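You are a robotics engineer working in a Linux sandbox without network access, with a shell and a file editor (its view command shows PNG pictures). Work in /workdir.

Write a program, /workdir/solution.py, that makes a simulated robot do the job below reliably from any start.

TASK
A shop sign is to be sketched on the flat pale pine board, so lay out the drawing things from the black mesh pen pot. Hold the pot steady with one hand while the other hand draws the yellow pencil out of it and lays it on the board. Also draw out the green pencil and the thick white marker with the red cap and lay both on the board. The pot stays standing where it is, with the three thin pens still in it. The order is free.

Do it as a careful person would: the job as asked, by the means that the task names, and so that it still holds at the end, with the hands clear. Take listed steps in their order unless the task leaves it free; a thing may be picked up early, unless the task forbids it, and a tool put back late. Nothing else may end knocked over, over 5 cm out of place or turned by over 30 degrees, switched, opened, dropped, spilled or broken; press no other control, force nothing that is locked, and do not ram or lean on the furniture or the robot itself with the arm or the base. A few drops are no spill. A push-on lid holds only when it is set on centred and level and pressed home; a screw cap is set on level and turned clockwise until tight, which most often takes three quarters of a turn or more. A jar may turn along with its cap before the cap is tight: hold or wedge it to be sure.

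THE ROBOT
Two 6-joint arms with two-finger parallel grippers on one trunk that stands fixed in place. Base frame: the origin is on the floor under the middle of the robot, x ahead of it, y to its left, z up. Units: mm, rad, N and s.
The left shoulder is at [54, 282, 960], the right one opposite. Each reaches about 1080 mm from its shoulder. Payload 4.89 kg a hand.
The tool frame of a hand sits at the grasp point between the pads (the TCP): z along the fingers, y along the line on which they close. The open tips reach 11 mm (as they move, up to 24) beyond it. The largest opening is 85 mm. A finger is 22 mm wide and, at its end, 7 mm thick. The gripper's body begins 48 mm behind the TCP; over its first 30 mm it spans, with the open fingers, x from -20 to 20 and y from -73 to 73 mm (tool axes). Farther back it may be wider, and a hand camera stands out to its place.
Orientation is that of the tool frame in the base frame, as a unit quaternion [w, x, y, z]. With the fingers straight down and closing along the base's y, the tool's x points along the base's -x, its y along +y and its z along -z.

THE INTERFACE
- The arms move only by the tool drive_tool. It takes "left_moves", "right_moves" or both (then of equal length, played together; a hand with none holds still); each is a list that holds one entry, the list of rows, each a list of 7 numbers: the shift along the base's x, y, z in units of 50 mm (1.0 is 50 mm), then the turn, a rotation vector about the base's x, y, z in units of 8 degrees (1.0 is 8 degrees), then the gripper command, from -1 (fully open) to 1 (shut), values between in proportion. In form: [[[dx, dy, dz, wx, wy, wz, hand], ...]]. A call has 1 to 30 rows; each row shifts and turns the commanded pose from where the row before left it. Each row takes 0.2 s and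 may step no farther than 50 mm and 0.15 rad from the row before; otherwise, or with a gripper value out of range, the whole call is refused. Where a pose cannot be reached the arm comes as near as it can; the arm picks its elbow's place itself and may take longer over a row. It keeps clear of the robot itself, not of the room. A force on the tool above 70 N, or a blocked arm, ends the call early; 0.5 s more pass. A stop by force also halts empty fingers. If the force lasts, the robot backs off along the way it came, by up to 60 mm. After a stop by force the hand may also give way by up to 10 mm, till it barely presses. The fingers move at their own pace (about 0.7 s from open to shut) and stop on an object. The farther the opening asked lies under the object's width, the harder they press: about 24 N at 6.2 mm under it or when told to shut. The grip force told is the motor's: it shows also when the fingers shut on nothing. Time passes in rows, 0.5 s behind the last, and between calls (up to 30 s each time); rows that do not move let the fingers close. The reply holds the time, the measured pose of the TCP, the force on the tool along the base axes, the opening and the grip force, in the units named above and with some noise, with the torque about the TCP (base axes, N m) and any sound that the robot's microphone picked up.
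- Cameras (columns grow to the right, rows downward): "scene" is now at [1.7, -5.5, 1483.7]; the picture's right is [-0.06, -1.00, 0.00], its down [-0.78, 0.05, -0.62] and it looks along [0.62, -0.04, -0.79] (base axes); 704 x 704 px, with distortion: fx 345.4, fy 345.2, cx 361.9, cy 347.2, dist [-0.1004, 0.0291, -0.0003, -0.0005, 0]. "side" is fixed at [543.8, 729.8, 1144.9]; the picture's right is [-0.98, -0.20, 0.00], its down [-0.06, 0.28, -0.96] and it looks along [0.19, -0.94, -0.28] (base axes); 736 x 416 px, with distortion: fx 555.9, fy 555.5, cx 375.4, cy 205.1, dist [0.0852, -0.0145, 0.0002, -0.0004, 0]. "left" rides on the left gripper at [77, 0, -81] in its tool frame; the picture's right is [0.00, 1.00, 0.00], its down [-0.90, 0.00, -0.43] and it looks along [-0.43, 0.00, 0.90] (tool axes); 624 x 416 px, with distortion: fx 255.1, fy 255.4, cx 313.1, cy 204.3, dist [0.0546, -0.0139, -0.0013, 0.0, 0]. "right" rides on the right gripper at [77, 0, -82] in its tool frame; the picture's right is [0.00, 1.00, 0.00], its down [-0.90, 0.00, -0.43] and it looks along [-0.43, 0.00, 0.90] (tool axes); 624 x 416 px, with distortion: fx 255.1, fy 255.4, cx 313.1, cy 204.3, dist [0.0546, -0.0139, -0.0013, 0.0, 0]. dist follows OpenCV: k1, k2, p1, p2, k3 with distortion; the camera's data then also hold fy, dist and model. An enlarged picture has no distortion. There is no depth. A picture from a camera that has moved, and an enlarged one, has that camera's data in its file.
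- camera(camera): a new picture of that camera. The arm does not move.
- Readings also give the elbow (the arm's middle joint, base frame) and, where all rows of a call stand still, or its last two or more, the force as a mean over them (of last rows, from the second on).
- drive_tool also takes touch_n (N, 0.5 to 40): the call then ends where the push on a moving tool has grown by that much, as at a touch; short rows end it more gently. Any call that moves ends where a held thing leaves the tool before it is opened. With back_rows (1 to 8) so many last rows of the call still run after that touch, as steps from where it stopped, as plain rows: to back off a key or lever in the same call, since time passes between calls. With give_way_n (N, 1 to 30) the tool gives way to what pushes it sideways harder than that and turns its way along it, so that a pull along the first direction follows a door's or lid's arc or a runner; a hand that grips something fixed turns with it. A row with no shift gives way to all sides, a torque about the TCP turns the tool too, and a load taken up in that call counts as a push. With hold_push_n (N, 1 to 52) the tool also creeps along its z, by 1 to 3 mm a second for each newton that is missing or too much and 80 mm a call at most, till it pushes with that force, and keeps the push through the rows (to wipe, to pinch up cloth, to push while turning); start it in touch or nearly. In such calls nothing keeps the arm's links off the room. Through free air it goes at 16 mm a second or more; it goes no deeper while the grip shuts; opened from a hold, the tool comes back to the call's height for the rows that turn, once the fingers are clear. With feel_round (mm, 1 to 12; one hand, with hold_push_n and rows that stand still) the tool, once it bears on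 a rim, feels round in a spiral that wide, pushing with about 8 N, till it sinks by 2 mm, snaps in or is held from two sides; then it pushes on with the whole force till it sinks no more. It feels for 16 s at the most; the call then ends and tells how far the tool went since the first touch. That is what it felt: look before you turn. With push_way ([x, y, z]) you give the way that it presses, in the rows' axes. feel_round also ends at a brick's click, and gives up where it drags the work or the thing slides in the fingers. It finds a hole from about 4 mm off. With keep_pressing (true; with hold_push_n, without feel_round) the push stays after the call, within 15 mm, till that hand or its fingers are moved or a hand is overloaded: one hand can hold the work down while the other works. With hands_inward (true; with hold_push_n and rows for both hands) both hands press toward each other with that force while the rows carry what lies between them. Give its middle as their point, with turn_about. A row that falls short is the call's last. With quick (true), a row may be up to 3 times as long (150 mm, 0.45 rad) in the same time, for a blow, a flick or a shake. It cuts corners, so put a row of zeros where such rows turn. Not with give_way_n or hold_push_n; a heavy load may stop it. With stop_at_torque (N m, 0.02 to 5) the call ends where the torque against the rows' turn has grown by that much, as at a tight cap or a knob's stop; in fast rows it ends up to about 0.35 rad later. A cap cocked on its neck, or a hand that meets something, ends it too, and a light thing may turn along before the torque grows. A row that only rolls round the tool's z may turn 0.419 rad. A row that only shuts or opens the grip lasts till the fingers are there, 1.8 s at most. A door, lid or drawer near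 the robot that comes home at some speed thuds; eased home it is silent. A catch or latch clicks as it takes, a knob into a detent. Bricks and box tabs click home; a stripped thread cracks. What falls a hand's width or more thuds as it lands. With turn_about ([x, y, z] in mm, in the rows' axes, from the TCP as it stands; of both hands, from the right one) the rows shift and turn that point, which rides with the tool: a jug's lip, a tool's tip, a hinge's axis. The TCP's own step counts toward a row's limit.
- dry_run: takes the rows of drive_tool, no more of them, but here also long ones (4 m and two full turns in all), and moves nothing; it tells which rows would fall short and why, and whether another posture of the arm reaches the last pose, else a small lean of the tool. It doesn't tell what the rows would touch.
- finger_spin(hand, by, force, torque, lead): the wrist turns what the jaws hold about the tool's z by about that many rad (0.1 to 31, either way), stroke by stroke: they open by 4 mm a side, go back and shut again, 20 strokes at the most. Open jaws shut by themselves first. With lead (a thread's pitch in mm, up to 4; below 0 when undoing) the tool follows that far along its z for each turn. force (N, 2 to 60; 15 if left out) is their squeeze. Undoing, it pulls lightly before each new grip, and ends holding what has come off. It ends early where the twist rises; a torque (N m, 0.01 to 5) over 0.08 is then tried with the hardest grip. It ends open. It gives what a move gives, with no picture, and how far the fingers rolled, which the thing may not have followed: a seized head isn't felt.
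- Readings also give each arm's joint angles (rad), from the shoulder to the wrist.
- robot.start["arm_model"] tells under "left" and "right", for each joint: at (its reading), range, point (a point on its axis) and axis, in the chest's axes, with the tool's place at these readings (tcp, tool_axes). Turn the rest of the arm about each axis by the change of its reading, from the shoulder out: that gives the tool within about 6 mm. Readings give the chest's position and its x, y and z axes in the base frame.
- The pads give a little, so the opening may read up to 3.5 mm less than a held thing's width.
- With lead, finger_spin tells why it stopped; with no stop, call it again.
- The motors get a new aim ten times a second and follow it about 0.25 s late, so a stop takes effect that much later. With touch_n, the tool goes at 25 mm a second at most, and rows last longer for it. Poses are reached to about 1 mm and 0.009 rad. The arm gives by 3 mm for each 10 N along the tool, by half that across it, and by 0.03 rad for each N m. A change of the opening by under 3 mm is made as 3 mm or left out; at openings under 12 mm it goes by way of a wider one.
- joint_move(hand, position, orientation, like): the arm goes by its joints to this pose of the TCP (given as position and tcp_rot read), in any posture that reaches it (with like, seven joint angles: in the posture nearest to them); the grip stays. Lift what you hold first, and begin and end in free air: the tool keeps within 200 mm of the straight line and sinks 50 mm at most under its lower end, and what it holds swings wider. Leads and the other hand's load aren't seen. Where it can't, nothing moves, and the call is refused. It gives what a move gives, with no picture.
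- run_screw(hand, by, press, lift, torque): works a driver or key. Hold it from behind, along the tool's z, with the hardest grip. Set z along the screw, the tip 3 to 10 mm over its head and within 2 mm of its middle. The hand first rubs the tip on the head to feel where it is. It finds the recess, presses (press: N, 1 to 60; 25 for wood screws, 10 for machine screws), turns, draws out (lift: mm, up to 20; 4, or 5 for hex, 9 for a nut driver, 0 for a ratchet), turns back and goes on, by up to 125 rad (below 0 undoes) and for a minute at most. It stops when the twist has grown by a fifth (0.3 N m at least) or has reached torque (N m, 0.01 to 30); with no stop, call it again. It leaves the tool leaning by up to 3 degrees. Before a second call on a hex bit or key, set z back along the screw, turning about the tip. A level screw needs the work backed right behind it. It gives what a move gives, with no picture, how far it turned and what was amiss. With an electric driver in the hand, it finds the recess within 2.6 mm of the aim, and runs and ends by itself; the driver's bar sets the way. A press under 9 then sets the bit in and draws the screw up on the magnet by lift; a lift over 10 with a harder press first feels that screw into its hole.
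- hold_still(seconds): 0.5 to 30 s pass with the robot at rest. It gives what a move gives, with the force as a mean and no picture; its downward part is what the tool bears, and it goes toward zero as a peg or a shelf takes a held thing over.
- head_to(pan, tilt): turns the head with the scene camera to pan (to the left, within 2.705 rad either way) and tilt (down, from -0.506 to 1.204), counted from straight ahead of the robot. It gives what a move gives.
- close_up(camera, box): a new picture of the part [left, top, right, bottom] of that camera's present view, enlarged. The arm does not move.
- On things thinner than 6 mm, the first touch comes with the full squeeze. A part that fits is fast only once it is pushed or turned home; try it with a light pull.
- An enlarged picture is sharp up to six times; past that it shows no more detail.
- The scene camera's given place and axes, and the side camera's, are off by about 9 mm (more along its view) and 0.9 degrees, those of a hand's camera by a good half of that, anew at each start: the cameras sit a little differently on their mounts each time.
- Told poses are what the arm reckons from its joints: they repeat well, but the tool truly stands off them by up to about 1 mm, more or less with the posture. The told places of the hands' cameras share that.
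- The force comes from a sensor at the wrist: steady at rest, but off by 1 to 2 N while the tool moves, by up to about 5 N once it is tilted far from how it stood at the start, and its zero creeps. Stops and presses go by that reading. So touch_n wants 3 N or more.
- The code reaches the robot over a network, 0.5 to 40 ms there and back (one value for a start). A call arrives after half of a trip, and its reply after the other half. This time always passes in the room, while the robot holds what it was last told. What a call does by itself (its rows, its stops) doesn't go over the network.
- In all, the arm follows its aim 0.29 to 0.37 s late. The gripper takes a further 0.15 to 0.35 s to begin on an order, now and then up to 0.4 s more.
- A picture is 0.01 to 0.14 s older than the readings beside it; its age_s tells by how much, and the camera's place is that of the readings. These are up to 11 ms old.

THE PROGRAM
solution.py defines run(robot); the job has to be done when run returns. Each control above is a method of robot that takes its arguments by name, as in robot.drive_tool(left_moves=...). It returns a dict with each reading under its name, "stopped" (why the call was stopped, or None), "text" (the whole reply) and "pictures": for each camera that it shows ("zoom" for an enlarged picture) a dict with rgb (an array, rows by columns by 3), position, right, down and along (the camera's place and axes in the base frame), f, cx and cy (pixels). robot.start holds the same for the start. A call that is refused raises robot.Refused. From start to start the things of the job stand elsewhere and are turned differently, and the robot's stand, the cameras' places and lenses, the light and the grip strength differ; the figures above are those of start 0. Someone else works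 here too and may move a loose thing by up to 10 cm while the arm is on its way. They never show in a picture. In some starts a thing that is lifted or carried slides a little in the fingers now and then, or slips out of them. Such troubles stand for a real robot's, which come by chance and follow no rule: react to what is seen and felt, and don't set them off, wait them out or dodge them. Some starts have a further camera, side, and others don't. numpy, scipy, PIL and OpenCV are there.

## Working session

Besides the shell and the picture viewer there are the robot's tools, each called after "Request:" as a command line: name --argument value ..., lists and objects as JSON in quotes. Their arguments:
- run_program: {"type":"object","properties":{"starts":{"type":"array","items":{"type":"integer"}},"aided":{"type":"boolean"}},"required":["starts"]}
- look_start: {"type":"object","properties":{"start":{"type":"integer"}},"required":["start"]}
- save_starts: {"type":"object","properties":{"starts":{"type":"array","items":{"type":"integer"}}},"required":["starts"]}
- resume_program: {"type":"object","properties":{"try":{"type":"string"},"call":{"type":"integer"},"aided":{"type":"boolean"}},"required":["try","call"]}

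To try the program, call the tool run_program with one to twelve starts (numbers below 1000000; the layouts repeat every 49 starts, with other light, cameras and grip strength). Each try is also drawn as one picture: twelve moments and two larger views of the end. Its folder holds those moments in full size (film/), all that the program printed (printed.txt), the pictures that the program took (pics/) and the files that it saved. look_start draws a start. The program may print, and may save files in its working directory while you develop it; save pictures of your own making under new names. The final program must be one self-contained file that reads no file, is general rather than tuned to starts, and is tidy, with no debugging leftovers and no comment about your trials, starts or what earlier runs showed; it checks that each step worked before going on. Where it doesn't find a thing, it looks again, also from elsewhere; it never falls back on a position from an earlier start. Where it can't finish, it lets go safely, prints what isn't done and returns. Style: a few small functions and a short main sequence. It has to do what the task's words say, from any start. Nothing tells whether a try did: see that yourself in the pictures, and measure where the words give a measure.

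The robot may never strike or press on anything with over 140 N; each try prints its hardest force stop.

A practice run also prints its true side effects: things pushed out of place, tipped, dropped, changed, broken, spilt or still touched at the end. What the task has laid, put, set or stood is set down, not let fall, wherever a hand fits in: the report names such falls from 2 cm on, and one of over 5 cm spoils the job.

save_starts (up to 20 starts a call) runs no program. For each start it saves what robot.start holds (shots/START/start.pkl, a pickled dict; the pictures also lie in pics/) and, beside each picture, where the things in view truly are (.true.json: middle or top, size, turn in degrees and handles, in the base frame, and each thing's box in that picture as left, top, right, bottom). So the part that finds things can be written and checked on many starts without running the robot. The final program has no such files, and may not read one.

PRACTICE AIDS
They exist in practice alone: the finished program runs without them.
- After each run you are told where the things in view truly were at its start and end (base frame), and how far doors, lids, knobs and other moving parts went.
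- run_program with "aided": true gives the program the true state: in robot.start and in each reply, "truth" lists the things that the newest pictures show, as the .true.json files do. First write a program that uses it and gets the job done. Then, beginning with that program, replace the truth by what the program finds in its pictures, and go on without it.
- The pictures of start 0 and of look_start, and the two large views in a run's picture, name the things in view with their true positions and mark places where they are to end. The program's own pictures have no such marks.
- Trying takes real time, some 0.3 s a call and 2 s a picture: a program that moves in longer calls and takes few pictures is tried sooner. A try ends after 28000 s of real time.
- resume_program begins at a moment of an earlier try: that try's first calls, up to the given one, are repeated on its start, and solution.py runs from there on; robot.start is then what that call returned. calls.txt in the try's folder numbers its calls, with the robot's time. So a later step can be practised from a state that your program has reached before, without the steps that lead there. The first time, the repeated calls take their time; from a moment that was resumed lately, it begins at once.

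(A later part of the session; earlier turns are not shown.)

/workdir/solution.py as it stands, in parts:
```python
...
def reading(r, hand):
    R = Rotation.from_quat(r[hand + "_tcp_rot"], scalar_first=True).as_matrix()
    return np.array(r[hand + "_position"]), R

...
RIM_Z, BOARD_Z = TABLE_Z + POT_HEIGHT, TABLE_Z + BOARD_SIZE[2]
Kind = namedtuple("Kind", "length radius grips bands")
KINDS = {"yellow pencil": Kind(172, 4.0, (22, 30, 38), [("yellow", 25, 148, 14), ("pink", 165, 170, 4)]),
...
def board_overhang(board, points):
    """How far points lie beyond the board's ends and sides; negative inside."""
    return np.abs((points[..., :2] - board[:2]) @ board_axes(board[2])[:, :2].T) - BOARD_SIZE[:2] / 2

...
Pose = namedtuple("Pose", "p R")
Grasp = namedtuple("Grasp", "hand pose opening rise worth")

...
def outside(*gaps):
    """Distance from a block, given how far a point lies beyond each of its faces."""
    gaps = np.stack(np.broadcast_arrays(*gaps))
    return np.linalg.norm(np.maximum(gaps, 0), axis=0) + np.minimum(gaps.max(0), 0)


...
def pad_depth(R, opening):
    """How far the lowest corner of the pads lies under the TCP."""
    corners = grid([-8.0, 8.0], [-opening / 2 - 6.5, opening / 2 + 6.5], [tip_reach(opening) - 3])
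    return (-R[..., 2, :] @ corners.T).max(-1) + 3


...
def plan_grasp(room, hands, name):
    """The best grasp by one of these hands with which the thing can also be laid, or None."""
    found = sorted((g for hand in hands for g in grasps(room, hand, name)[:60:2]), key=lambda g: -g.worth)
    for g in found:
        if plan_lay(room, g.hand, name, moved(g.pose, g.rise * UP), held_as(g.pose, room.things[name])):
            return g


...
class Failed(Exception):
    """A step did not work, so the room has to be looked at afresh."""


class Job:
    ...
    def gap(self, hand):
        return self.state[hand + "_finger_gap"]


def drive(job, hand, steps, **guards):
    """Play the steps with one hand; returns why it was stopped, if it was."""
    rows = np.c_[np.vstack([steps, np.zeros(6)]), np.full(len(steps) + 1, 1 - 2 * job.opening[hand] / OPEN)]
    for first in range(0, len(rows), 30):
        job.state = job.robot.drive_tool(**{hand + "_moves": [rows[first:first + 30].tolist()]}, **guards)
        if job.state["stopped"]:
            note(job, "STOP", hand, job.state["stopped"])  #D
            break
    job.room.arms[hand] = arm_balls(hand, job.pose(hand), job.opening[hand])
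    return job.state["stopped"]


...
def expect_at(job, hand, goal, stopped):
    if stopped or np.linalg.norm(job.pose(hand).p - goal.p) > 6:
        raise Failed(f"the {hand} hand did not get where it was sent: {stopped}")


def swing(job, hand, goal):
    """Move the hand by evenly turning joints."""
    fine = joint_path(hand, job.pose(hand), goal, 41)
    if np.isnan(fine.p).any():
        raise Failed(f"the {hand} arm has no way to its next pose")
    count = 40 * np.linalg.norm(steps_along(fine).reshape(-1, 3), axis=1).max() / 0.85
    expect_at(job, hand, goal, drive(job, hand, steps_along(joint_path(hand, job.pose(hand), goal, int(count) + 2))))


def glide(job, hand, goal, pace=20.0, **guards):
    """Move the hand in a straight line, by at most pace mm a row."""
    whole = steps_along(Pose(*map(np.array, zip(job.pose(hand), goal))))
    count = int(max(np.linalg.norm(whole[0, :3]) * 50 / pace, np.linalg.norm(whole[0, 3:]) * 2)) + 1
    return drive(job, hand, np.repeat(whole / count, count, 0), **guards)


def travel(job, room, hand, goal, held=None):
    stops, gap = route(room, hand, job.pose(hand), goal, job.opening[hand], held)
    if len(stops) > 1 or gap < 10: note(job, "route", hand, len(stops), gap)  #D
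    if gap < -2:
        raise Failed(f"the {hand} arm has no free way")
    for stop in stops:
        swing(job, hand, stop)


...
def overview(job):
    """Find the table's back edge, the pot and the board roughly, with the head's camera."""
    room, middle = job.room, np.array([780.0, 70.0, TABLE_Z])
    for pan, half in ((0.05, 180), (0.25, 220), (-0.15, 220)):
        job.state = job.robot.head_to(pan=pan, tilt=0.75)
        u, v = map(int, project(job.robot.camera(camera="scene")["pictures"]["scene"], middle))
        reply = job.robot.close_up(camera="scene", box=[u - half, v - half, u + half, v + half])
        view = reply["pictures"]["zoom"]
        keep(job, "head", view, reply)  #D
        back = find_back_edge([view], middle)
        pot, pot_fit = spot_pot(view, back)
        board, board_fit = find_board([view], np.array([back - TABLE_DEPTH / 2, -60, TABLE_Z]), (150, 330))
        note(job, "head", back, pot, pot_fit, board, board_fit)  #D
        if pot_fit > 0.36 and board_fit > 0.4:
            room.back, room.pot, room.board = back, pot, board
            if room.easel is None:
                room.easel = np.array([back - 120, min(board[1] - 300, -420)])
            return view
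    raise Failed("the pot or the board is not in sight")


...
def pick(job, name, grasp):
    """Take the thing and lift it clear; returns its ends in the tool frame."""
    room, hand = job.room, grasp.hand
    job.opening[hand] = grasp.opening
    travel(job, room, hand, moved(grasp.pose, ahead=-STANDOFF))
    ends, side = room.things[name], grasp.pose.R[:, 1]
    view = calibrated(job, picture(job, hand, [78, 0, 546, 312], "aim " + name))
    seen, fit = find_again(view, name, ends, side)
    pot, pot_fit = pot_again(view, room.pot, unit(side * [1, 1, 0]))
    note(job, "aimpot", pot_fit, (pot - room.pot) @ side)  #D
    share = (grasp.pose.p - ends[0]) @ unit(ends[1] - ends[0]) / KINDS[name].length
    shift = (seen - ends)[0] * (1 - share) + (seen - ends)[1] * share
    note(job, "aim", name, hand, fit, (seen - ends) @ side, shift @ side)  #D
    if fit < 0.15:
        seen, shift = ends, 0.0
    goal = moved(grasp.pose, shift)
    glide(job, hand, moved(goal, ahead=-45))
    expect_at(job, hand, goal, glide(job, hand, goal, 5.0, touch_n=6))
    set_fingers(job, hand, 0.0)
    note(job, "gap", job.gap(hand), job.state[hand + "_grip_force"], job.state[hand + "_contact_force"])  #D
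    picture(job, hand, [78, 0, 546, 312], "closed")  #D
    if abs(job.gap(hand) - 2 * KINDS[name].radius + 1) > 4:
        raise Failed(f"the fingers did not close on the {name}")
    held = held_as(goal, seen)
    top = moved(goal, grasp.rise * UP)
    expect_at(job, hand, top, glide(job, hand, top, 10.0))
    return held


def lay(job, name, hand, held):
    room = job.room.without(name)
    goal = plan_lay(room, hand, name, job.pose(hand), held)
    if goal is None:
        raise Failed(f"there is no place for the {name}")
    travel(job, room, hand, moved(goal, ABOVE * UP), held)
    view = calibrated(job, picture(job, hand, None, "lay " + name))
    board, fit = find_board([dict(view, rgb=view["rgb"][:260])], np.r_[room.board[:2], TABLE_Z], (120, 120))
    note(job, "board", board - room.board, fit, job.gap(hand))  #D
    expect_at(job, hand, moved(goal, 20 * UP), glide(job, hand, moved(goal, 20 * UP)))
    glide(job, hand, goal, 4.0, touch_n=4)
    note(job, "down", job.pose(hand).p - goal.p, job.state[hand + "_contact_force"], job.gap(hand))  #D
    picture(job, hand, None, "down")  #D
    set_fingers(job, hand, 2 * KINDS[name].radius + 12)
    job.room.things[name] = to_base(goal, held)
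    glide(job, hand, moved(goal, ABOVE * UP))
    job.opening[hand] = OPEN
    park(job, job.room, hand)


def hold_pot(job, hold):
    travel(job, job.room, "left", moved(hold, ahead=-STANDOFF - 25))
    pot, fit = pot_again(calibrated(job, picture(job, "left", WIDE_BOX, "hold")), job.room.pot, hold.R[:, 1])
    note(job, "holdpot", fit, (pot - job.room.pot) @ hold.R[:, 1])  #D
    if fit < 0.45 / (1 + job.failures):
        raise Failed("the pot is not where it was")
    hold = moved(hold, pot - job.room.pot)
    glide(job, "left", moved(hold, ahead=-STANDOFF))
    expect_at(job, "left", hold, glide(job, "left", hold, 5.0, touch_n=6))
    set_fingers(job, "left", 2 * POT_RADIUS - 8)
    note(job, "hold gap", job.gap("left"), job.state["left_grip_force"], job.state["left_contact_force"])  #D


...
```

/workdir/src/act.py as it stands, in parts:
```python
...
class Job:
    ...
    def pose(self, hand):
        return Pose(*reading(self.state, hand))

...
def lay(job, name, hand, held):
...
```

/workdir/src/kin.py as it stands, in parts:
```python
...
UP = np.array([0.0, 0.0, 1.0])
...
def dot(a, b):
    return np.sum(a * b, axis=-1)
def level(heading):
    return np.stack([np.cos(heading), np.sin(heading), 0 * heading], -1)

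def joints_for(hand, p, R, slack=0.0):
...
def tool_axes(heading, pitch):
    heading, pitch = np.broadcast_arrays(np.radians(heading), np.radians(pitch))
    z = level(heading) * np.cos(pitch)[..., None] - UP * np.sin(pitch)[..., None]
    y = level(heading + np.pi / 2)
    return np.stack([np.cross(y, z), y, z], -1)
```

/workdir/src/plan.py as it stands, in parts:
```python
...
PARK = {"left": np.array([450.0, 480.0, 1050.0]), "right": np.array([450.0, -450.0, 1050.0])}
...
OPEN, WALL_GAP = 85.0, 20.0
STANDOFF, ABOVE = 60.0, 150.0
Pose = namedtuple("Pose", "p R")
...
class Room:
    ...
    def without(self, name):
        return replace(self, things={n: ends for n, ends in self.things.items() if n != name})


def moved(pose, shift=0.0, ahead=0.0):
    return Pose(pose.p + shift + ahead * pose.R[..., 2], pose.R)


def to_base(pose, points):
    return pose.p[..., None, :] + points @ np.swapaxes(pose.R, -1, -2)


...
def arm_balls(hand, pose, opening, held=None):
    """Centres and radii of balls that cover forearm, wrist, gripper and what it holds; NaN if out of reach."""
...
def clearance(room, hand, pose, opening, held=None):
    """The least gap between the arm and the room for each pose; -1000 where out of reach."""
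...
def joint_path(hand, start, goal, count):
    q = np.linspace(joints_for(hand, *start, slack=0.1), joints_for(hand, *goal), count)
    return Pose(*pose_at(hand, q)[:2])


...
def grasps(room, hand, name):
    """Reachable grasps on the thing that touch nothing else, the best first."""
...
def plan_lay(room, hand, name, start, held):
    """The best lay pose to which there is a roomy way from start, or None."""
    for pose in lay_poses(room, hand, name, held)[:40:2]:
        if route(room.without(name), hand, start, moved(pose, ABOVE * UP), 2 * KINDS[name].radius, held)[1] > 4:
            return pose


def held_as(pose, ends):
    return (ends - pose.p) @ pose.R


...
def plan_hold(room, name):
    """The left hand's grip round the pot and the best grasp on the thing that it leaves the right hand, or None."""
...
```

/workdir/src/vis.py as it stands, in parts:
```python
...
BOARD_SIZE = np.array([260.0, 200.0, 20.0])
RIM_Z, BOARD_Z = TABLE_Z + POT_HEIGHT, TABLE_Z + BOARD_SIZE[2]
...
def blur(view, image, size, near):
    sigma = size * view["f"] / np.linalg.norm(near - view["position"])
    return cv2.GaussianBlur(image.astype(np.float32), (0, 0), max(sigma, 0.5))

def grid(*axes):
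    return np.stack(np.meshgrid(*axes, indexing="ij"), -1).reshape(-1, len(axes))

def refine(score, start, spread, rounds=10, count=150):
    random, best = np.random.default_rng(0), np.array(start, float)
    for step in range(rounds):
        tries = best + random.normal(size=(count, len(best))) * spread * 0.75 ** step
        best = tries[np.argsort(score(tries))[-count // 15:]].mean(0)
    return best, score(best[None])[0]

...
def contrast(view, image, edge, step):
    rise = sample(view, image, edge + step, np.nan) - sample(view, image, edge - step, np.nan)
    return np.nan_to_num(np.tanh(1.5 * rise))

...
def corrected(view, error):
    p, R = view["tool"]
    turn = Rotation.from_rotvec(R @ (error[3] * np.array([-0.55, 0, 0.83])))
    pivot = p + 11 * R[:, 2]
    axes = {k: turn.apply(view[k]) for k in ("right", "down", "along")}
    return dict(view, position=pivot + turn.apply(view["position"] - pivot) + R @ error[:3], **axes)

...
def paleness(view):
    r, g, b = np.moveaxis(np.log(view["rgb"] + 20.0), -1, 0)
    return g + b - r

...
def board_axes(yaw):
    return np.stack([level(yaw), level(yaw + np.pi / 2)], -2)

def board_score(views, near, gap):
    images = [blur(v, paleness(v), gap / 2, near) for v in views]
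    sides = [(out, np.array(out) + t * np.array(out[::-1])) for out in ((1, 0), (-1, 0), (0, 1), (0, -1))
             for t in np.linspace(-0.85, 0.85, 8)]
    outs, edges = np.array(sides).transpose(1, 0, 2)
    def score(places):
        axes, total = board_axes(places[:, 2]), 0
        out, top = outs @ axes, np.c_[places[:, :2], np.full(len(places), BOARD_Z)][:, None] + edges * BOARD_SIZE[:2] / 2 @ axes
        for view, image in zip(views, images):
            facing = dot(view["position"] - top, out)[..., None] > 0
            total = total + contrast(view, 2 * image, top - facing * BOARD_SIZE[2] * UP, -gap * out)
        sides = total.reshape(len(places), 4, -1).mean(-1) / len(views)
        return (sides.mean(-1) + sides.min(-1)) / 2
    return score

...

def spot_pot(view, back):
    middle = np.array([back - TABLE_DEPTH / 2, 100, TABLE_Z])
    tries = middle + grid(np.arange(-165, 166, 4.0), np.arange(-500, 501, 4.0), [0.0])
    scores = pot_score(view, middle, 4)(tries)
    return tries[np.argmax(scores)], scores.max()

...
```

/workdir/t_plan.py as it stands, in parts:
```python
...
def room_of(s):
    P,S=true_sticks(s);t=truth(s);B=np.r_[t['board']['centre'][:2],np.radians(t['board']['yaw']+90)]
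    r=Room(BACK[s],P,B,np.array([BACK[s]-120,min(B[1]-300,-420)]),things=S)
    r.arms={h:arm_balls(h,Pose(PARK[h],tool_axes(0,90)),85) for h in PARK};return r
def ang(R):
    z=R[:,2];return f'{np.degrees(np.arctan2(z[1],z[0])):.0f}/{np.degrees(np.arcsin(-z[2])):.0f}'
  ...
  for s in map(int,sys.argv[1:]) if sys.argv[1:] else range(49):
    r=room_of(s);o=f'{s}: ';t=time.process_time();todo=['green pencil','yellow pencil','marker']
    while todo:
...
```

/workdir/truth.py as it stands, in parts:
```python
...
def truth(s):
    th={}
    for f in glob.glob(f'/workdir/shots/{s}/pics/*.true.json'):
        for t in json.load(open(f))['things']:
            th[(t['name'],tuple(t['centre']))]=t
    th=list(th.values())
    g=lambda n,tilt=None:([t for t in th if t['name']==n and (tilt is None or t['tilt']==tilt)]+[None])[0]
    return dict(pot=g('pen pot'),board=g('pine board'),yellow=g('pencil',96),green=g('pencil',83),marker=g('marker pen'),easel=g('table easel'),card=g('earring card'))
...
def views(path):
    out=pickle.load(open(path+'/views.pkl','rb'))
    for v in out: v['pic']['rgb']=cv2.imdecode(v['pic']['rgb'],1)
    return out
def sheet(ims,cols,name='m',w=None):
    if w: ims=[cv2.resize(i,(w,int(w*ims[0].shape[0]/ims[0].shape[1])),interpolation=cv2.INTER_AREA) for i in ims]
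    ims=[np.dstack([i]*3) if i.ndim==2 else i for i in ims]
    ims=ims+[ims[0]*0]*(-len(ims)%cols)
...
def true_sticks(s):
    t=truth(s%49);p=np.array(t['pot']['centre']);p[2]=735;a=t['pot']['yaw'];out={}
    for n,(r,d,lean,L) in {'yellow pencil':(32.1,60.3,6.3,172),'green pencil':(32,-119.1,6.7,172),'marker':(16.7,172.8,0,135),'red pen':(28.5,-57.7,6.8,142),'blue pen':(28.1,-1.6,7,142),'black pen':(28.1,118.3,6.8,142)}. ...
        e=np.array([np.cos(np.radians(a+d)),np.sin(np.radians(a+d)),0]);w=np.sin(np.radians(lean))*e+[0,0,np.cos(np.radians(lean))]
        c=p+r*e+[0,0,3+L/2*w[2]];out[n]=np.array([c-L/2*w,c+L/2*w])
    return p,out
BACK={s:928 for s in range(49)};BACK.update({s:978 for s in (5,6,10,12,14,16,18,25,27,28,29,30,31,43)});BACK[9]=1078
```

```bash
cd /workdir && cat > t_dbg.py <<'E'
from t_plan import *
import src.plan as pl
np.set_printoptions(suppress=True,precision=2,linewidth=200)
r=room_of(11);r.things['green pencil']=np.array([[869,-80,759.],[869,-252,759]])
n='yellow pencil';h,g=plan_hold(r,n);r.arms['left']=arm_balls('left',h,72)
held=held_as(g.pose,r.things[n]);lay=plan_lay(r,'right',n,moved(g.pose,g.rise*UP),held);r.things[n]=to_base(lay,held)
a=moved(lay,ABOVE*UP);P=Pose(PARK['right'],tool_axes(0,90));print(ang(h.R),ang(lay.R),lay.R[:,0],joints_for('right',*a),joints_for('right',*P),r.easel)
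path=joint_path('right',a,P,20);print(clearance(r,'right',path,85));print(path.p[::3])
print(clearance(replace(r,easel=np.array([5000,-5000])),'right',path,85))
print(truth(11)['easel'])
E
python3 t_dbg.py; grep -h "route" runs/011_*/log.txt | awk '$5<12{printf "%s %s %s | ",$3,$4,$5}'
```

```text
-50/19 -96/59 [-0.09 -0.85  0.51] [ 0.4   0.96  0.71  1.39  2.04 -1.  ] [-0.43 -0.28  2.05  1.77  1.57 -0.43] [ 808. -460.]
[ 56.02  44.73  44.66  47.73  53.84  62.86  62.6   49.34  40.58  37.69  44.32  60.7   83.55 109.93 137.4  157.04 177.5  198.67 219.85 208.09]
[[ 765.12  -98.83  931.75]
 [ 752.   -189.18  982.94]
 [ 717.73 -271.71 1023.97]
 [ 666.56 -341.28 1052.99]
 [ 604.08 -394.41 1068.68]
 [ 536.64 -429.59 1070.22]
 [ 470.65 -447.48 1057.41]]
[ 56.02  44.73  44.66  47.73  53.84  62.86  74.64  88.98 105.7  124.56 145.35 167.8  191.66 216.67 242.56 269.05 271.11 250.47 229.18 208.09]
None
right 2 10.66 | right 2 -5.96 | right 1 -14.53 | left 2 6.76 | right 1 6.22 | 
```

```bash
cd /workdir && cat >> t_dbg.py <<'E'
V=views('runs/011_start11');a=Pose(*[v for v in V if v['tag']=='lay yellow pencil'][0]['pic']['tool']);print(a.p,ang(a.R),a.R[:,0],joints_for('right',*a))
hh=[v for v in V if v['tag']=='hold'][0]['pic']['tool'];print(ang(hh[1]))
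path=joint_path('right',a,P,20);print(clearance(r,'right',path,85));print(path.p[::3])
print(clearance(replace(r,easel=np.array([5000,-5000])),'right',path,85))
E
python3 t_dbg.py | tail -14; head -2 runs/011_start11/log.txt; python3 -c "
from truth import *
for s in range(49):
    t=truth(s)
    if t['easel']: print(s,t['easel']['centre'][:2],round(t['board']['centre'][1]-t['easel']['centre'][1]),end=' | ')"
```

```text
 [ 470.65 -447.48 1057.41]]
[ 56.02  44.73  44.66  47.73  53.84  62.86  74.64  88.98 105.7  124.56 145.35 167.8  191.66 216.67 242.56 269.05 271.11 250.47 229.18 208.09]
None
[ 866.5 -110.7  934.7] -73/56 [-0.13 -0.85  0.52] [ 0.37  1.11  0.47  1.54  2.16 -1.11]
-50/19
[ 10.37  -5.49  -5.49  -1.88   5.23  15.71  29.37  14.71  -5.29 -11.53  -5.33  15.5   46.48  79.46 111.35 140.14 165.6  191.23 216.36 208.09]
[[ 866.5  -110.7   934.7 ]
 [ 846.3  -206.89  991.47]
 [ 799.46 -294.2  1037.26]
 [ 731.27 -365.74 1068.99]
 [ 649.01 -416.79 1084.33]
 [ 561.13 -445.27 1081.84]
 [ 476.24 -452.02 1060.98]]
[ 10.37  -5.49  -5.49  -1.88   5.23  15.71  29.37  45.33  59.79  86.38 111.42 137.44 165.05 193.91 221.98 250.58 279.37 260.95 234.35 208.09]
[6] head 945.0 [689.0, 304.0, 735.0] 0.66 [827.31, -172.92, 1.45] 0.97
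[33] survey [-5.03, 3.75, -9.17, -0.0] [4.68, 1.47, -3.58, 0.01] 926.57 [670.57, 312.36, 735.0] 0.53 [815.07, -161.27, 1.46] 0.96
1 [808.0, -520.0] 372 | 2 [808.0, -520.0] 426 | 6 [858.0, -520.0] 333 | 7 [808.0, -470.0] 499 | 12 [858.0, -570.0] 426 | 13 [808.0, -570.0] 349 | 15 [808.0, -520.0] 346 | 16 [858.0, -570.0] 385 | 18 [858.0, -520.0] 464 | 19 [808.0, -470.0] 380 | 20 [808.0, -520.0] 365 | 22 [808.0, -470.0] 352 | 23 [808.0, -520.0] 359 | 26 [808.0, -520.0] 387 | 29 [858.0, -470.0] 334 | 34 [808.0, -570.0] 434 | 35 [808.0, -520.0] 413 | 36 [808.0, -470.0] 389 | 37 [808.0, -470.0] 392 | 38 [808.0, -570.0] 404 | 40 [808.0, -520.0] 401 | 41 [808.0, -470.0] 360 | 44 [808.0, -520.0] 406 | 46 [808.0, -470.0] 388 | 
```

View /workdir/runs/011_start11/film/11.png

```text
The path /workdir/runs/011_start11/film/11.png does not exist. Please provide a valid path.
```

```bash
cd /workdir && grep -hE "\] down" runs/011_*/log.txt | awk '{printf "%s ",$5}'; echo; python3 -c "
from truth import *
ims=[]
for s in (5,8,4):
    V=views(f'runs/011_start{s}');i=[k for k,v in enumerate(V) if v['tag']=='aim marker'][0];ims+=[V[i],V[i+1]]
    ims+=[v for v in V if v['tag']=='aim marker'][-1:] if s!=4 else [V[i+2]]
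sheet([cv2.resize(v['pic']['rgb'],(624,416)) for v in ims],3,w=440)"
```

```text
-0.04] -0.13] 0.3] 0.52] 0.49] 0.72] -0.32] 0.22] 0.35] -0.18] 0.49] -0.21] -0.3] 1.73] -0.01] 0.12] 1.4] 0.31] 0.13] -0.36] -0.13] 1.19] 3.24] 0.06] 1.16] 0.34] -0.04] 0.37] 1.9] 
```

View /workdir/pics/m.png

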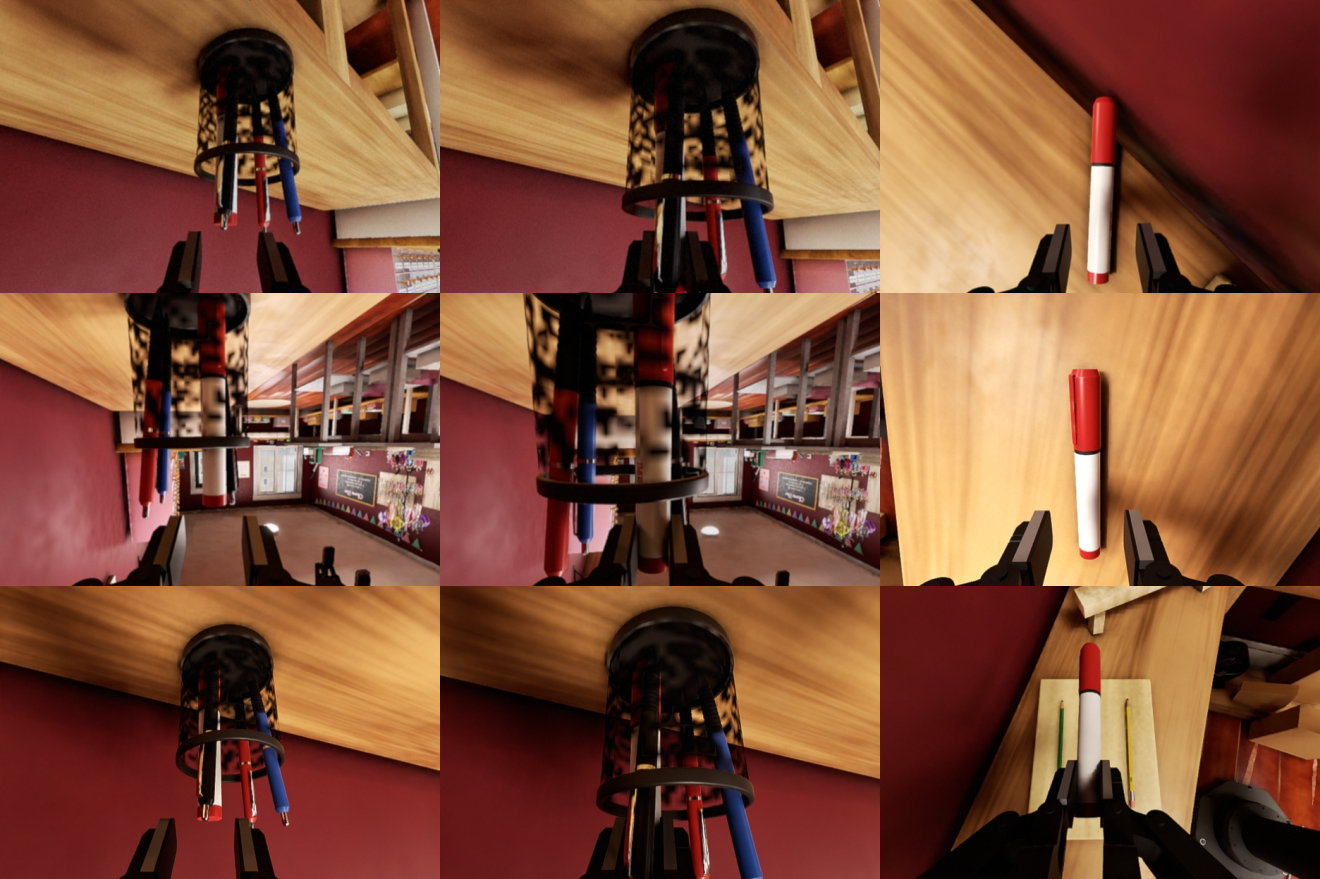

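```bash
cd /workdir && python3 - <<'E'
v=open('src/vis.py').read()
a=v.index('def board_score');b=v.index('def spot_pot')
v=v[:a]+'''def board_edges(view, near, gap):
    """A function that tells, for places (x, y, heading), how well the view shows the board's edges along its four sides."""
    image = 2 * blur(view, paleness(view), gap / 2, np.r_[near[:2], BOARD_Z])
    outs = np.repeat([[1, 0], [-1, 0], [0, 1], [0, -1]], 8, axis=0)
    edges = (outs + np.tile(np.linspace(-0.85, 0.85, 8), 4)[:, None] * outs[:, ::-1]) * BOARD_SIZE[:2] / 2
    def fits(places):
        axes = board_axes(places[:, 2])
        out, top = outs @ axes, np.insert(places[:, None, :2], 2, BOARD_Z, axis=2) + edges @ axes
        facing = dot(view["position"] - top, out)[..., None] > 0
        return contrast(view, image, top - facing * BOARD_SIZE[2] * UP, -gap * out).reshape(-1, 4, 8).mean(-1)
    return fits

def find_board(view, near, span):
    def score(gap):
        fits = board_edges(view, near, gap)
        return lambda places: np.sort(fits(places)) @ [0.625, 0.125, 0.125, 0.125]
    tries = grid(*[np.arange(c - s, c + s, 14.0) for c, s in zip(near, span)], np.radians(np.arange(0, 180, 10)))
    return refine(score(6), tries[np.argmax(score(14)(tries))], np.array([7, 7, 0.06]))

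def board_in_place(view, board):
    """How well the three sides that the shut fingers leave in sight fit the board's known place."""
    fits = board_edges(dict(view, rgb=view["rgb"][:270]), board, 6)
    tries = board + grid(*[np.arange(-9, 9.1, 3)] * 2, [-0.04, 0, 0.04])
    return np.sort(fits(tries))[:, 1].max()

'''+v[b:]
open('src/vis.py','w').write(v)
E
cat > t_bd.py <<'E'
from truth import *
from src.plan import *
import sys,re
rng=np.random.default_rng(0);T=[];F=[]
for d in sys.argv[1:]:
    V=views(d);s=int(d.split('start')[1]);t=truth(s%49)['board'];B=np.r_[t['centre'][:2],np.radians(t['yaw']+90)]
    m=re.findall(r'survey (\[.*?\]) (\[.*?\])',open(d+'/log.txt').read())[0];err=dict(left=np.array(eval(m[0])),right=np.array(eval(m[1])))
    for v in V:
        if v['tag'][:4]=='lay ':
            p=corrected(v['pic'],err[v['pic']['hand']])
            T.append(board_in_place(p,B))
            for k in range(6):
                a=rng.uniform(0,7);F.append(board_in_place(p,B+np.r_[rng.uniform(35,100)*level(a)[:2],rng.normal()*.15*(k%2)]))
print(np.sort(T).round(2));print(np.sort(F)[::-1][:30].round(2),len(F))
E
python3 t_bd.py runs/011_*
```

```text
[0.5  0.5  0.54 0.59 0.6  0.6  0.61 0.62 0.62 0.63 0.67 0.67 0.69 0.69
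 0.7  0.7  0.71 0.71 0.72 0.72 0.74 0.74 0.74 0.75 0.75 0.78 0.82 0.83
 0.85]
[0.72 0.71 0.7  0.51 0.48 0.46 0.4  0.34 0.32 0.31 0.29 0.28 0.27 0.27
 0.26 0.25 0.25 0.24 0.24 0.24 0.23 0.22 0.22 0.22 0.22 0.22 0.21 0.21
 0.21 0.21] 174
```

```bash
cd /workdir && cat > t_h2.py <<'E'
from t_plan import *
def holds(room,name,holder):
    drawer='right' if holder=='left' else 'left';best=(-9,)
    for heading, pitch in grid(np.arange(-90, 21, 15.0)*(1 if holder=='left' else -1), [13, 19]):
        hold = Pose(room.pot + (110 - 1.77 * pitch) * UP - 5 * level(np.radians(heading)), tool_axes(heading, pitch))
        gap = min(clearance(replace(room, pot=None), holder, moved(hold, ahead=-back), OPEN) for back in (0, 25, 55, 85))
        busy = replace(room, arms={holder: arm_balls(holder, hold, 80)})
        for g in grasps(busy, drawer, name)[:1] if gap > 2 else []:
            best=max(best,(round(g.worth),ang(hold.R),ang(g.pose.R)))
    return best
for s in map(int,sys.argv[1:]):
    r=room_of(s);o=f'{s}: '
    for n in ('green pencil','marker'):
        if n=='marker': r=r.without('green pencil').without('yellow pencil')
        free=max([g.worth for h in PARK for g in grasps(r,h,n)[:1]]+[-9])
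        o+=f"{n[0]} free {free:.0f} L {holds(r,n,'left')[0]} R {holds(r,n,'right')[0]} | "
    print(o,flush=True)
E
(timeout 560 python3 t_h2.py $(seq 0 24) > /tmp/a.txt & timeout 560 python3 t_h2.py $(seq 25 48) > /tmp/b.txt; wait); cat /tmp/a.txt /tmp/b.txt
```

```text
0: g free 14 L 14 R 12 | m free 11 L 6 R 9 | 
1: g free 14 L 14 R -9 | m free 11 L 11 R -9 | 
2: g free 14 L 14 R 14 | m free 11 L 11 R 9 | 
3: g free 14 L 13 R 14 | m free 11 L 3 R 11 | 
4: g free 13 L 0 R -9 | m free 8 L 8 R -9 | 
5: g free 13 L 13 R 13 | m free 8 L 8 R 6 | 
6: g free 13 L 13 R 13 | m free 8 L 8 R 8 | 
7: g free 13 L -9 R -9 | m free 7 L 7 R -9 | 
8: g free 14 L 14 R 14 | m free 11 L 11 R 9 | 
9: g free 14 L 13 R 14 | m free 11 L 9 R 11 | 
10: g free 13 L 13 R 13 | m free 9 L 8 R 9 | 
11: g free 14 L 13 R 14 | m free 10 L 8 R 10 | 
12: g free 13 L 13 R -9 | m free 8 L 6 R -9 | 
13: g free 14 L 14 R 10 | m free 11 L 11 R 3 | 
14: g free 14 L 13 R 14 | m free 11 L 6 R 11 | 
15: g free 13 L 13 R 13 | m free 7 L 7 R 6 | 
16: g free 13 L 13 R 12 | m free 7 L 7 R 7 | 
17: g free 13 L 13 R 13 | m free 8 L 8 R 6 | 
18: g free 14 L 12 R -9 | m free 11 L -9 R -9 | 
19: g free 14 L 13 R 14 | m free 9 L 9 R 8 | 
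20: g free 14 L 14 R 13 | m free 11 L 11 R 9 | 
21: g free 14 L 14 R 14 | m free 11 L 11 R 9 | 
22: g free 14 L 13 R 14 | m free 11 L 7 R 11 | 
23: g free 13 L 13 R 13 | m free 8 L 8 R 7 | 
24: g free 13 L 13 R 13 | m free 7 L 7 R 7 | 
25: g free 13 L 13 R 13 | m free 8 L 8 R 6 | 
26: g free 14 L 14 R 13 | m free 11 L 11 R 9 | 
27: g free 14 L 13 R 14 | m free 8 L 8 R 6 | 
28: g free 13 L -9 R 13 | m free 6 L -9 R 6 | 
29: g free 13 L 13 R 13 | m free 9 L 9 R 8 | 
30: g free 13 L -9 R 13 | m free 7 L 7 R 6 | 
31: g free 14 L 14 R 13 | m free 11 L 11 R 9 | 
32: g free 14 L -9 R -9 | m free 11 L -9 R -9 | 
33: g free 13 L 13 R 13 | m free 11 L 10 R 7 | 
34: g free 13 L 13 R 13 | m free 9 L 9 R 8 | 
35: g free 13 L 12 R 13 | m free 7 L 7 R 5 | 
36: g free 14 L 14 R 13 | m free 11 L 9 R 11 | 
37: g free 12 L 11 R -9 | m free 9 L 4 R -9 | 
38: g free 13 L 13 R 13 | m free 8 L 8 R 6 | 
39: g free 14 L 14 R 13 | m free 11 L 11 R 11 | 
40: g free 13 L 13 R 13 | m free 7 L 7 R 7 | 
41: g free 14 L 13 R 14 | m free 11 L 5 R 11 | 
42: g free 13 L 12 R -9 | m free 10 L -9 R -9 | 
43: g free 12 L -9 R -9 | m free 2 L -9 R -9 | 
44: g free 14 L 13 R 14 | m free 11 L 7 R 11 | 
45: g free 12 L -9 R -9 | m free 3 L -9 R -9 | 
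46: g free 14 L 14 R 12 | m free 11 L 11 R 7 | 
47: g free 13 L 13 R 13 | m free 9 L 9 R 8 | 
48: g free 6 L 6 R -9 | m free 9 L 9 R -9 | 
```

```bash
mkdir -p /workdir/old && cd /workdir && cp -r src old/ && cat > master.py <<'E'
"""Lay the two pencils and the marker from the pen pot on the pine board.

The program looks, plans one transfer, carries it out and looks again, until all three lie on the board.
Lengths are in mm in the base frame. A thing is a straight stick, given by its ends: foot (point or cap), then top.
"""
from collections import namedtuple
from dataclasses import dataclass, field, replace

import cv2
import numpy as np
from scipy import ndimage
from scipy.spatial import distance
from scipy.spatial.transform import Rotation

Pose = namedtuple("Pose", "p R")
Grasp = namedtuple("Grasp", "hand pose opening rise worth")
Kind = namedtuple("Kind", "length radius grips bands")

UP = np.array([0.0, 0.0, 1.0])
TABLE_Z, TABLE_DEPTH, WALL_GAP = 735.0, 350.0, 20.0
POT_RADIUS, POT_HEIGHT, POT_FLOOR = 40.0, 98.0, 3.0
BOARD_SIZE = np.array([260.0, 200.0, 20.0])
RIM_Z, BOARD_Z = TABLE_Z + POT_HEIGHT, TABLE_Z + BOARD_SIZE[2]

# grips: depths under the top at which to grasp; bands: colour, from and to (from the foot), weight.
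KINDS = {"green pencil": Kind(172, 4.0, (22, 30, 38), [("green", 25, 148, 14), ("pink", 165, 170, 4)]),
         "yellow pencil": Kind(172, 4.0, (22, 30, 38), [("yellow", 25, 148, 14), ("pink", 165, 170, 4)]),
         "marker": Kind(135, 9.0, (12, 17, 22), [("red", 8, 42, 4), ("white", 56, 120, 10), ("red", 130, 134, 8)]),
         "red pen": Kind(142, 5.0, (), [("red", 60, 128, 12)]),
         "blue pen": Kind(142, 5.0, (), [("blue", 55, 128, 12)]),
         "black pen": Kind(142, 5.0, (), [("black", 104, 128, 8), ("black", 50, 90, 3)])}
WANTED = ("green pencil", "yellow pencil", "marker")

# The right arm's measures; the left arm is its mirror image.
MIRROR = {"right": np.array([1.0, 1.0, 1.0]), "left": np.array([1.0, -1.0, 1.0])}
ARM_BASE = np.array([60.0, -420.0, 960.0])
UPPER, FORE, OFFSET, WRIST, TOOL = 425.0, 392.0, 134.0, 100.0, 242.0
LIMITS = np.array([[-1.2, -1.2, 0.16, 0.3, 0.3, -2.98], [1.6, 1.9, 2.75, 4.5, 2.4, 2.98]])
PARK, LOOKOUT = np.array([450.0, -460.0, 1050.0]), np.array([520.0, -130.0, 1180.0])
CAMERA, CAMERA_TILT = np.array([77.0, 0.0, -81.0]), 25.5
NEAR_BOX, WIDE_BOX, AHEAD_BOX = [155, 100, 471, 310], [78, 52, 546, 364], [78, 0, 546, 312]
OPEN, STANDOFF, HOLD_STANDOFF, ABOVE = 85.0, 60.0, 85.0, 150.0


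class Failed(Exception):
    """A step did not work, so the room has to be looked at afresh."""


@dataclass
class Room:
    """What is known of the table. The board is (x, y, heading); keep_out widens the pot while it is known roughly."""
    back: float = None
    pot: np.ndarray = None
    board: np.ndarray = None
    easel: np.ndarray = None
    keep_out: float = 0.0
    things: dict = field(default_factory=dict)
    arms: dict = field(default_factory=dict)
    tried: list = field(default_factory=list)

    def without(self, name):
        return replace(self, things={other: ends for other, ends in self.things.items() if other != name})

    def in_pot(self, name):
        ends = self.things.get(name)
        return ends is not None and ends[1, 2] > RIM_Z

    def on_board(self, name):
        return name in self.things and not self.in_pot(name) and overhang(self.board, self.things[name]).max() < -3


# Geometry and the arm

def unit(v):
    return v / np.linalg.norm(v, axis=-1, keepdims=True)


def dot(a, b):
    return np.sum(a * b, axis=-1)


def level(heading):
    return np.stack([np.cos(heading), np.sin(heading), 0 * heading], -1)


def grid(*axes):
    return np.stack(np.meshgrid(*axes, indexing="ij"), -1).reshape(-1, len(axes))


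def frame(first, second):
    second = unit(second - dot(second, first)[..., None] * first)
    return np.stack(np.broadcast_arrays(first, second, np.cross(first, second)), -1)


def tool_axes(heading, pitch):
    """The tool's axes with the fingers pointing along heading and down by pitch (degrees), closing level."""
    heading, pitch = np.broadcast_arrays(np.radians(heading), np.radians(pitch))
    z = level(heading) * np.cos(pitch)[..., None] - UP * np.sin(pitch)[..., None]
    y = level(heading + np.pi / 2)
    return np.stack([np.cross(y, z), y, z], -1)


def moved(pose, shift=0.0, ahead=0.0):
    return Pose(pose.p + shift + ahead * pose.R[..., 2], pose.R)


def to_base(pose, points):
    return pose.p[..., None, :] + points @ np.swapaxes(pose.R, -1, -2)


def to_tool(pose, points):
    return (points - pose.p) @ pose.R


def parked(hand):
    return Pose(PARK * MIRROR[hand], tool_axes(0, 90))


def line_distance(points, ends):
    way = ends[1] - ends[0]
    share = np.clip((points - ends[0]) @ way / (way @ way), 0, 1)
    return np.linalg.norm(points - ends[0] - share[..., None] * way, axis=-1)


def board_axes(heading):
    return np.stack([level(heading), level(heading + np.pi / 2)], -2)


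def overhang(board, points):
    """How far points lie beyond the board's ends and sides; negative inside."""
    return np.abs((points[..., :2] - board[:2]) @ board_axes(board[2])[:, :2].T) - BOARD_SIZE[:2] / 2


def joints_for(hand, pose, slack=0.0):
    """Joint angles for tool poses, elbow up; NaN where out of reach."""
    m = MIRROR[hand]
    x, z = pose.R[..., 0] * m, pose.R[..., 2] * m
    c = pose.p * m - TOOL * z - ARM_BASE
    with np.errstate(invalid="ignore"):
        q1 = np.arctan2(c[..., 1], c[..., 0]) - np.arcsin(OFFSET / np.hypot(c[..., 0], c[..., 1]))
        e, n = level(q1), level(q1 + np.pi / 2)
        tip = np.arctan2(dot(z, e), -z[..., 2])
        r, h = dot(c, e) - WRIST * np.cos(tip), c[..., 2] - WRIST * np.sin(tip)
        bend = (r * r + h * h - UPPER ** 2 - FORE ** 2) / (2 * UPPER * FORE)
        q3 = np.arccos(np.minimum(bend, 1))
        q2 = np.arctan2(r, h) - np.arctan2(FORE * np.sin(q3), UPPER + FORE * np.cos(q3))
        x0 = -np.cos(tip)[..., None] * e - np.sin(tip)[..., None] * UP
        q6 = np.arctan2(dot(x, np.cross(z, x0)), dot(x, x0))
        q = np.stack([q1, q2, q3, q2 + q3 + tip, np.arccos(dot(z, n)), q6], -1)
    return np.where(np.all((q > LIMITS[0] - slack) & (q < LIMITS[1] + slack), -1, keepdims=True), q, np.nan)


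def pose_at(hand, q):
    """The tool's pose at these joint angles, and the chain of points from the elbow to the gripper."""
    q1, q2, q3, q4, q5, q6 = np.moveaxis(q[..., None], -2, 0)
    e, n, m = level(q1[..., 0]), level(q1[..., 0] + np.pi / 2), MIRROR[hand]
    ray = lambda angle: np.sin(angle) * e + np.cos(angle) * UP
    across = ray(q2 + q3 - q4 + np.pi / 2)
    z = np.cos(q5) * n + np.sin(q5) * ray(q2 + q3 - q4 + np.pi)
    x = -np.cos(q6) * across - np.sin(q6) * np.cross(z, across)
    elbow = ARM_BASE + UPPER * ray(q2)
    wrist = elbow + FORE * ray(q2 + q3)
    centre = wrist + OFFSET * n + WRIST * across
    chain = np.stack([elbow + 138 * n, elbow, wrist, wrist + OFFSET * n, centre, centre + 110 * z], -2)
    return Pose((centre + TOOL * z) * m, np.stack([x * m, np.cross(z * m, x * m), z * m], -1)), chain * m


def joint_path(hand, start, goal, count):
    return pose_at(hand, np.linspace(joints_for(hand, start, slack=0.3), joints_for(hand, goal), count))[0]


def tip_reach(opening):
    """How far the fingertips reach beyond the TCP."""
    return np.sqrt(57.0 ** 2 - (opening / 2 - 5.7) ** 2) - 32.7


def pad_depth(R, opening):
    """How far the lowest corner of the pads lies under the TCP."""
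    corners = grid([-8.0, 8.0], [-opening / 2 - 6.5, opening / 2 + 6.5], [tip_reach(opening) - 3])
    return (-R[..., 2, :] @ corners.T).max(-1) + 3


def gripper_balls(opening):
    """The gripper and its camera as balls (x, y, z, radius) in the tool frame."""
    side, tip = opening / 2, tip_reach(opening)
    link = np.linspace([side + 22, tip - 47], [54 + side / 5, -64 - side / 2], 4)
    knuckle = np.linspace([side + 7, tip - 45], [12, -72], 3)
    half = [(x, side + 3.5, tip - z, 3.5) for x in (-7.5, 0, 7.5) for z in (3.5, 10, 17, 25, 33)]
    half += [(0, side + 6, tip - z, 7) for z in (12, 22, 32)]
    half += [(x, y, z, 9) for x in (-7, 7) for y, z in link] + [(x, y, z, 8) for x in (-10, 10) for y, z in knuckle]
    half += [(0, 10, -63, 15), (0, 22, -82, 21), (-47, 6, -92, 13), (-19, 12, -115, 17), (19, 12, -115, 17)]
    body = [(0, 0, -135, 41), (0, 0, -170, 41), (-45, 0, -110, 19), (82, 0, -100, 21), (55, 0, -117, 11)]
    return np.vstack([half, np.multiply(half, [1, -1, 1, 1]), body])


def arm_balls(hand, pose, opening, held=None, slack=0.0):
    """Centres and radii of balls that cover forearm, wrist, gripper and what it holds."""
    chain = pose_at(hand, joints_for(hand, pose, slack))[1]
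    spots = [(0, 0, 64), (1, 0, 62), *[(1, t, 43) for t in (0.2, 0.35, 0.5, 0.65, 0.8, 0.9)],
             *[(2, t, 43) for t in (-0.1, 0.3, 0.7, 1.1)], (3, 0.5, 43), (3, 1.1, 43), (4, -0.15, 43), (4, 0.3, 43)]
    arm = np.stack([chain[..., i, :] * (1 - t) + chain[..., i + 1, :] * t for i, t, _ in spots], -2)
    tool = gripper_balls(opening)
    if held is not None:
        tool = np.vstack([tool, np.c_[np.linspace(*held, 12), np.full(12, 9.0)]])
    return np.concatenate([arm, to_base(pose, tool[:, :3])], -2), np.r_[[r for _, _, r in spots], tool[:, 3]]


# Finding things in pictures: models are laid over the picture and shifted until they fit best

def project(view, points):
    d = points - view["position"]
    depth = np.maximum(d @ view["along"], 1.0)
    x, y = d @ view["right"] / depth, d @ view["down"] / depth
    k1, k2 = view.get("dist", (0, 0))[:2]
    r2 = np.minimum(x * x + y * y, 3.0)
    scale = view["f"] * (1 + k1 * r2 + k2 * r2 * r2)
    return view["cx"] + x * scale, view["cy"] + y * scale


def sample(view, image, points, beyond=0.0):
    return ndimage.map_coordinates(image, project(view, points)[::-1], order=1, cval=beyond)


def blur(view, image, size, near):
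    sigma = size * view["f"] / np.linalg.norm(near - view["position"])
    return cv2.GaussianBlur(image.astype(np.float32), (0, 0), max(sigma, 0.5))


def light(view):
    return np.log(view["rgb"].max(-1) + 25.0)


def contrast(view, image, edge, step):
    """How much the image rises across edge points in the direction of step, from -1 to 1."""
    rise = sample(view, image, edge + step, np.nan) - sample(view, image, edge - step, np.nan)
    return np.nan_to_num(np.tanh(1.5 * rise))


def refine(score, start, spread, rounds=10, count=150):
    """Climb from start to the nearby best of score; returns the place and its score."""
    random, best = np.random.default_rng(0), np.array(start, float)
    for step in range(rounds):
        tries = best + random.normal(size=(count, len(best))) * spread * 0.75 ** step
        best = tries[np.argsort(score(tries))[-count // 15:]].mean(0)
    return best, score(best[None])[0]


def mount_error(views):
    """Shift and roll of a hand's camera on its mount, from where the open fingertips appear."""
    outline = np.array([((x, 42.5, 11), (0, -0.6, 0.8)) for x in np.linspace(-6, 6, 7)]
                       + [((-11, 42.5, z), (-0.5, -0.85, 0)) for z in np.linspace(-8, 6, 7)]
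                       + [((10, y, 10), (0.8, 0, 0.6)) for y in np.linspace(43.2, 47, 5)])
    edge, out = np.concatenate([outline, outline * [1, -1, 1]]).transpose(1, 0, 2)
    images = [blur(view, light(view), 0.4, view["tool"].p) for view in views]

    def score(errors, gap=0.6):
        seen = edge - errors[:, None, :3] - np.cross(errors[:, None, 3:] * [-0.55, 0, 0.83], edge - [0, 0, 11])
        return np.mean([contrast(view, image, to_base(view["tool"], seen), gap * out @ view["tool"].R.T)
                        for view, image in zip(views, images)], axis=(0, 2))
    tries = grid(*[np.arange(-14, 14.1, 1.4)] * 3, [0.0])
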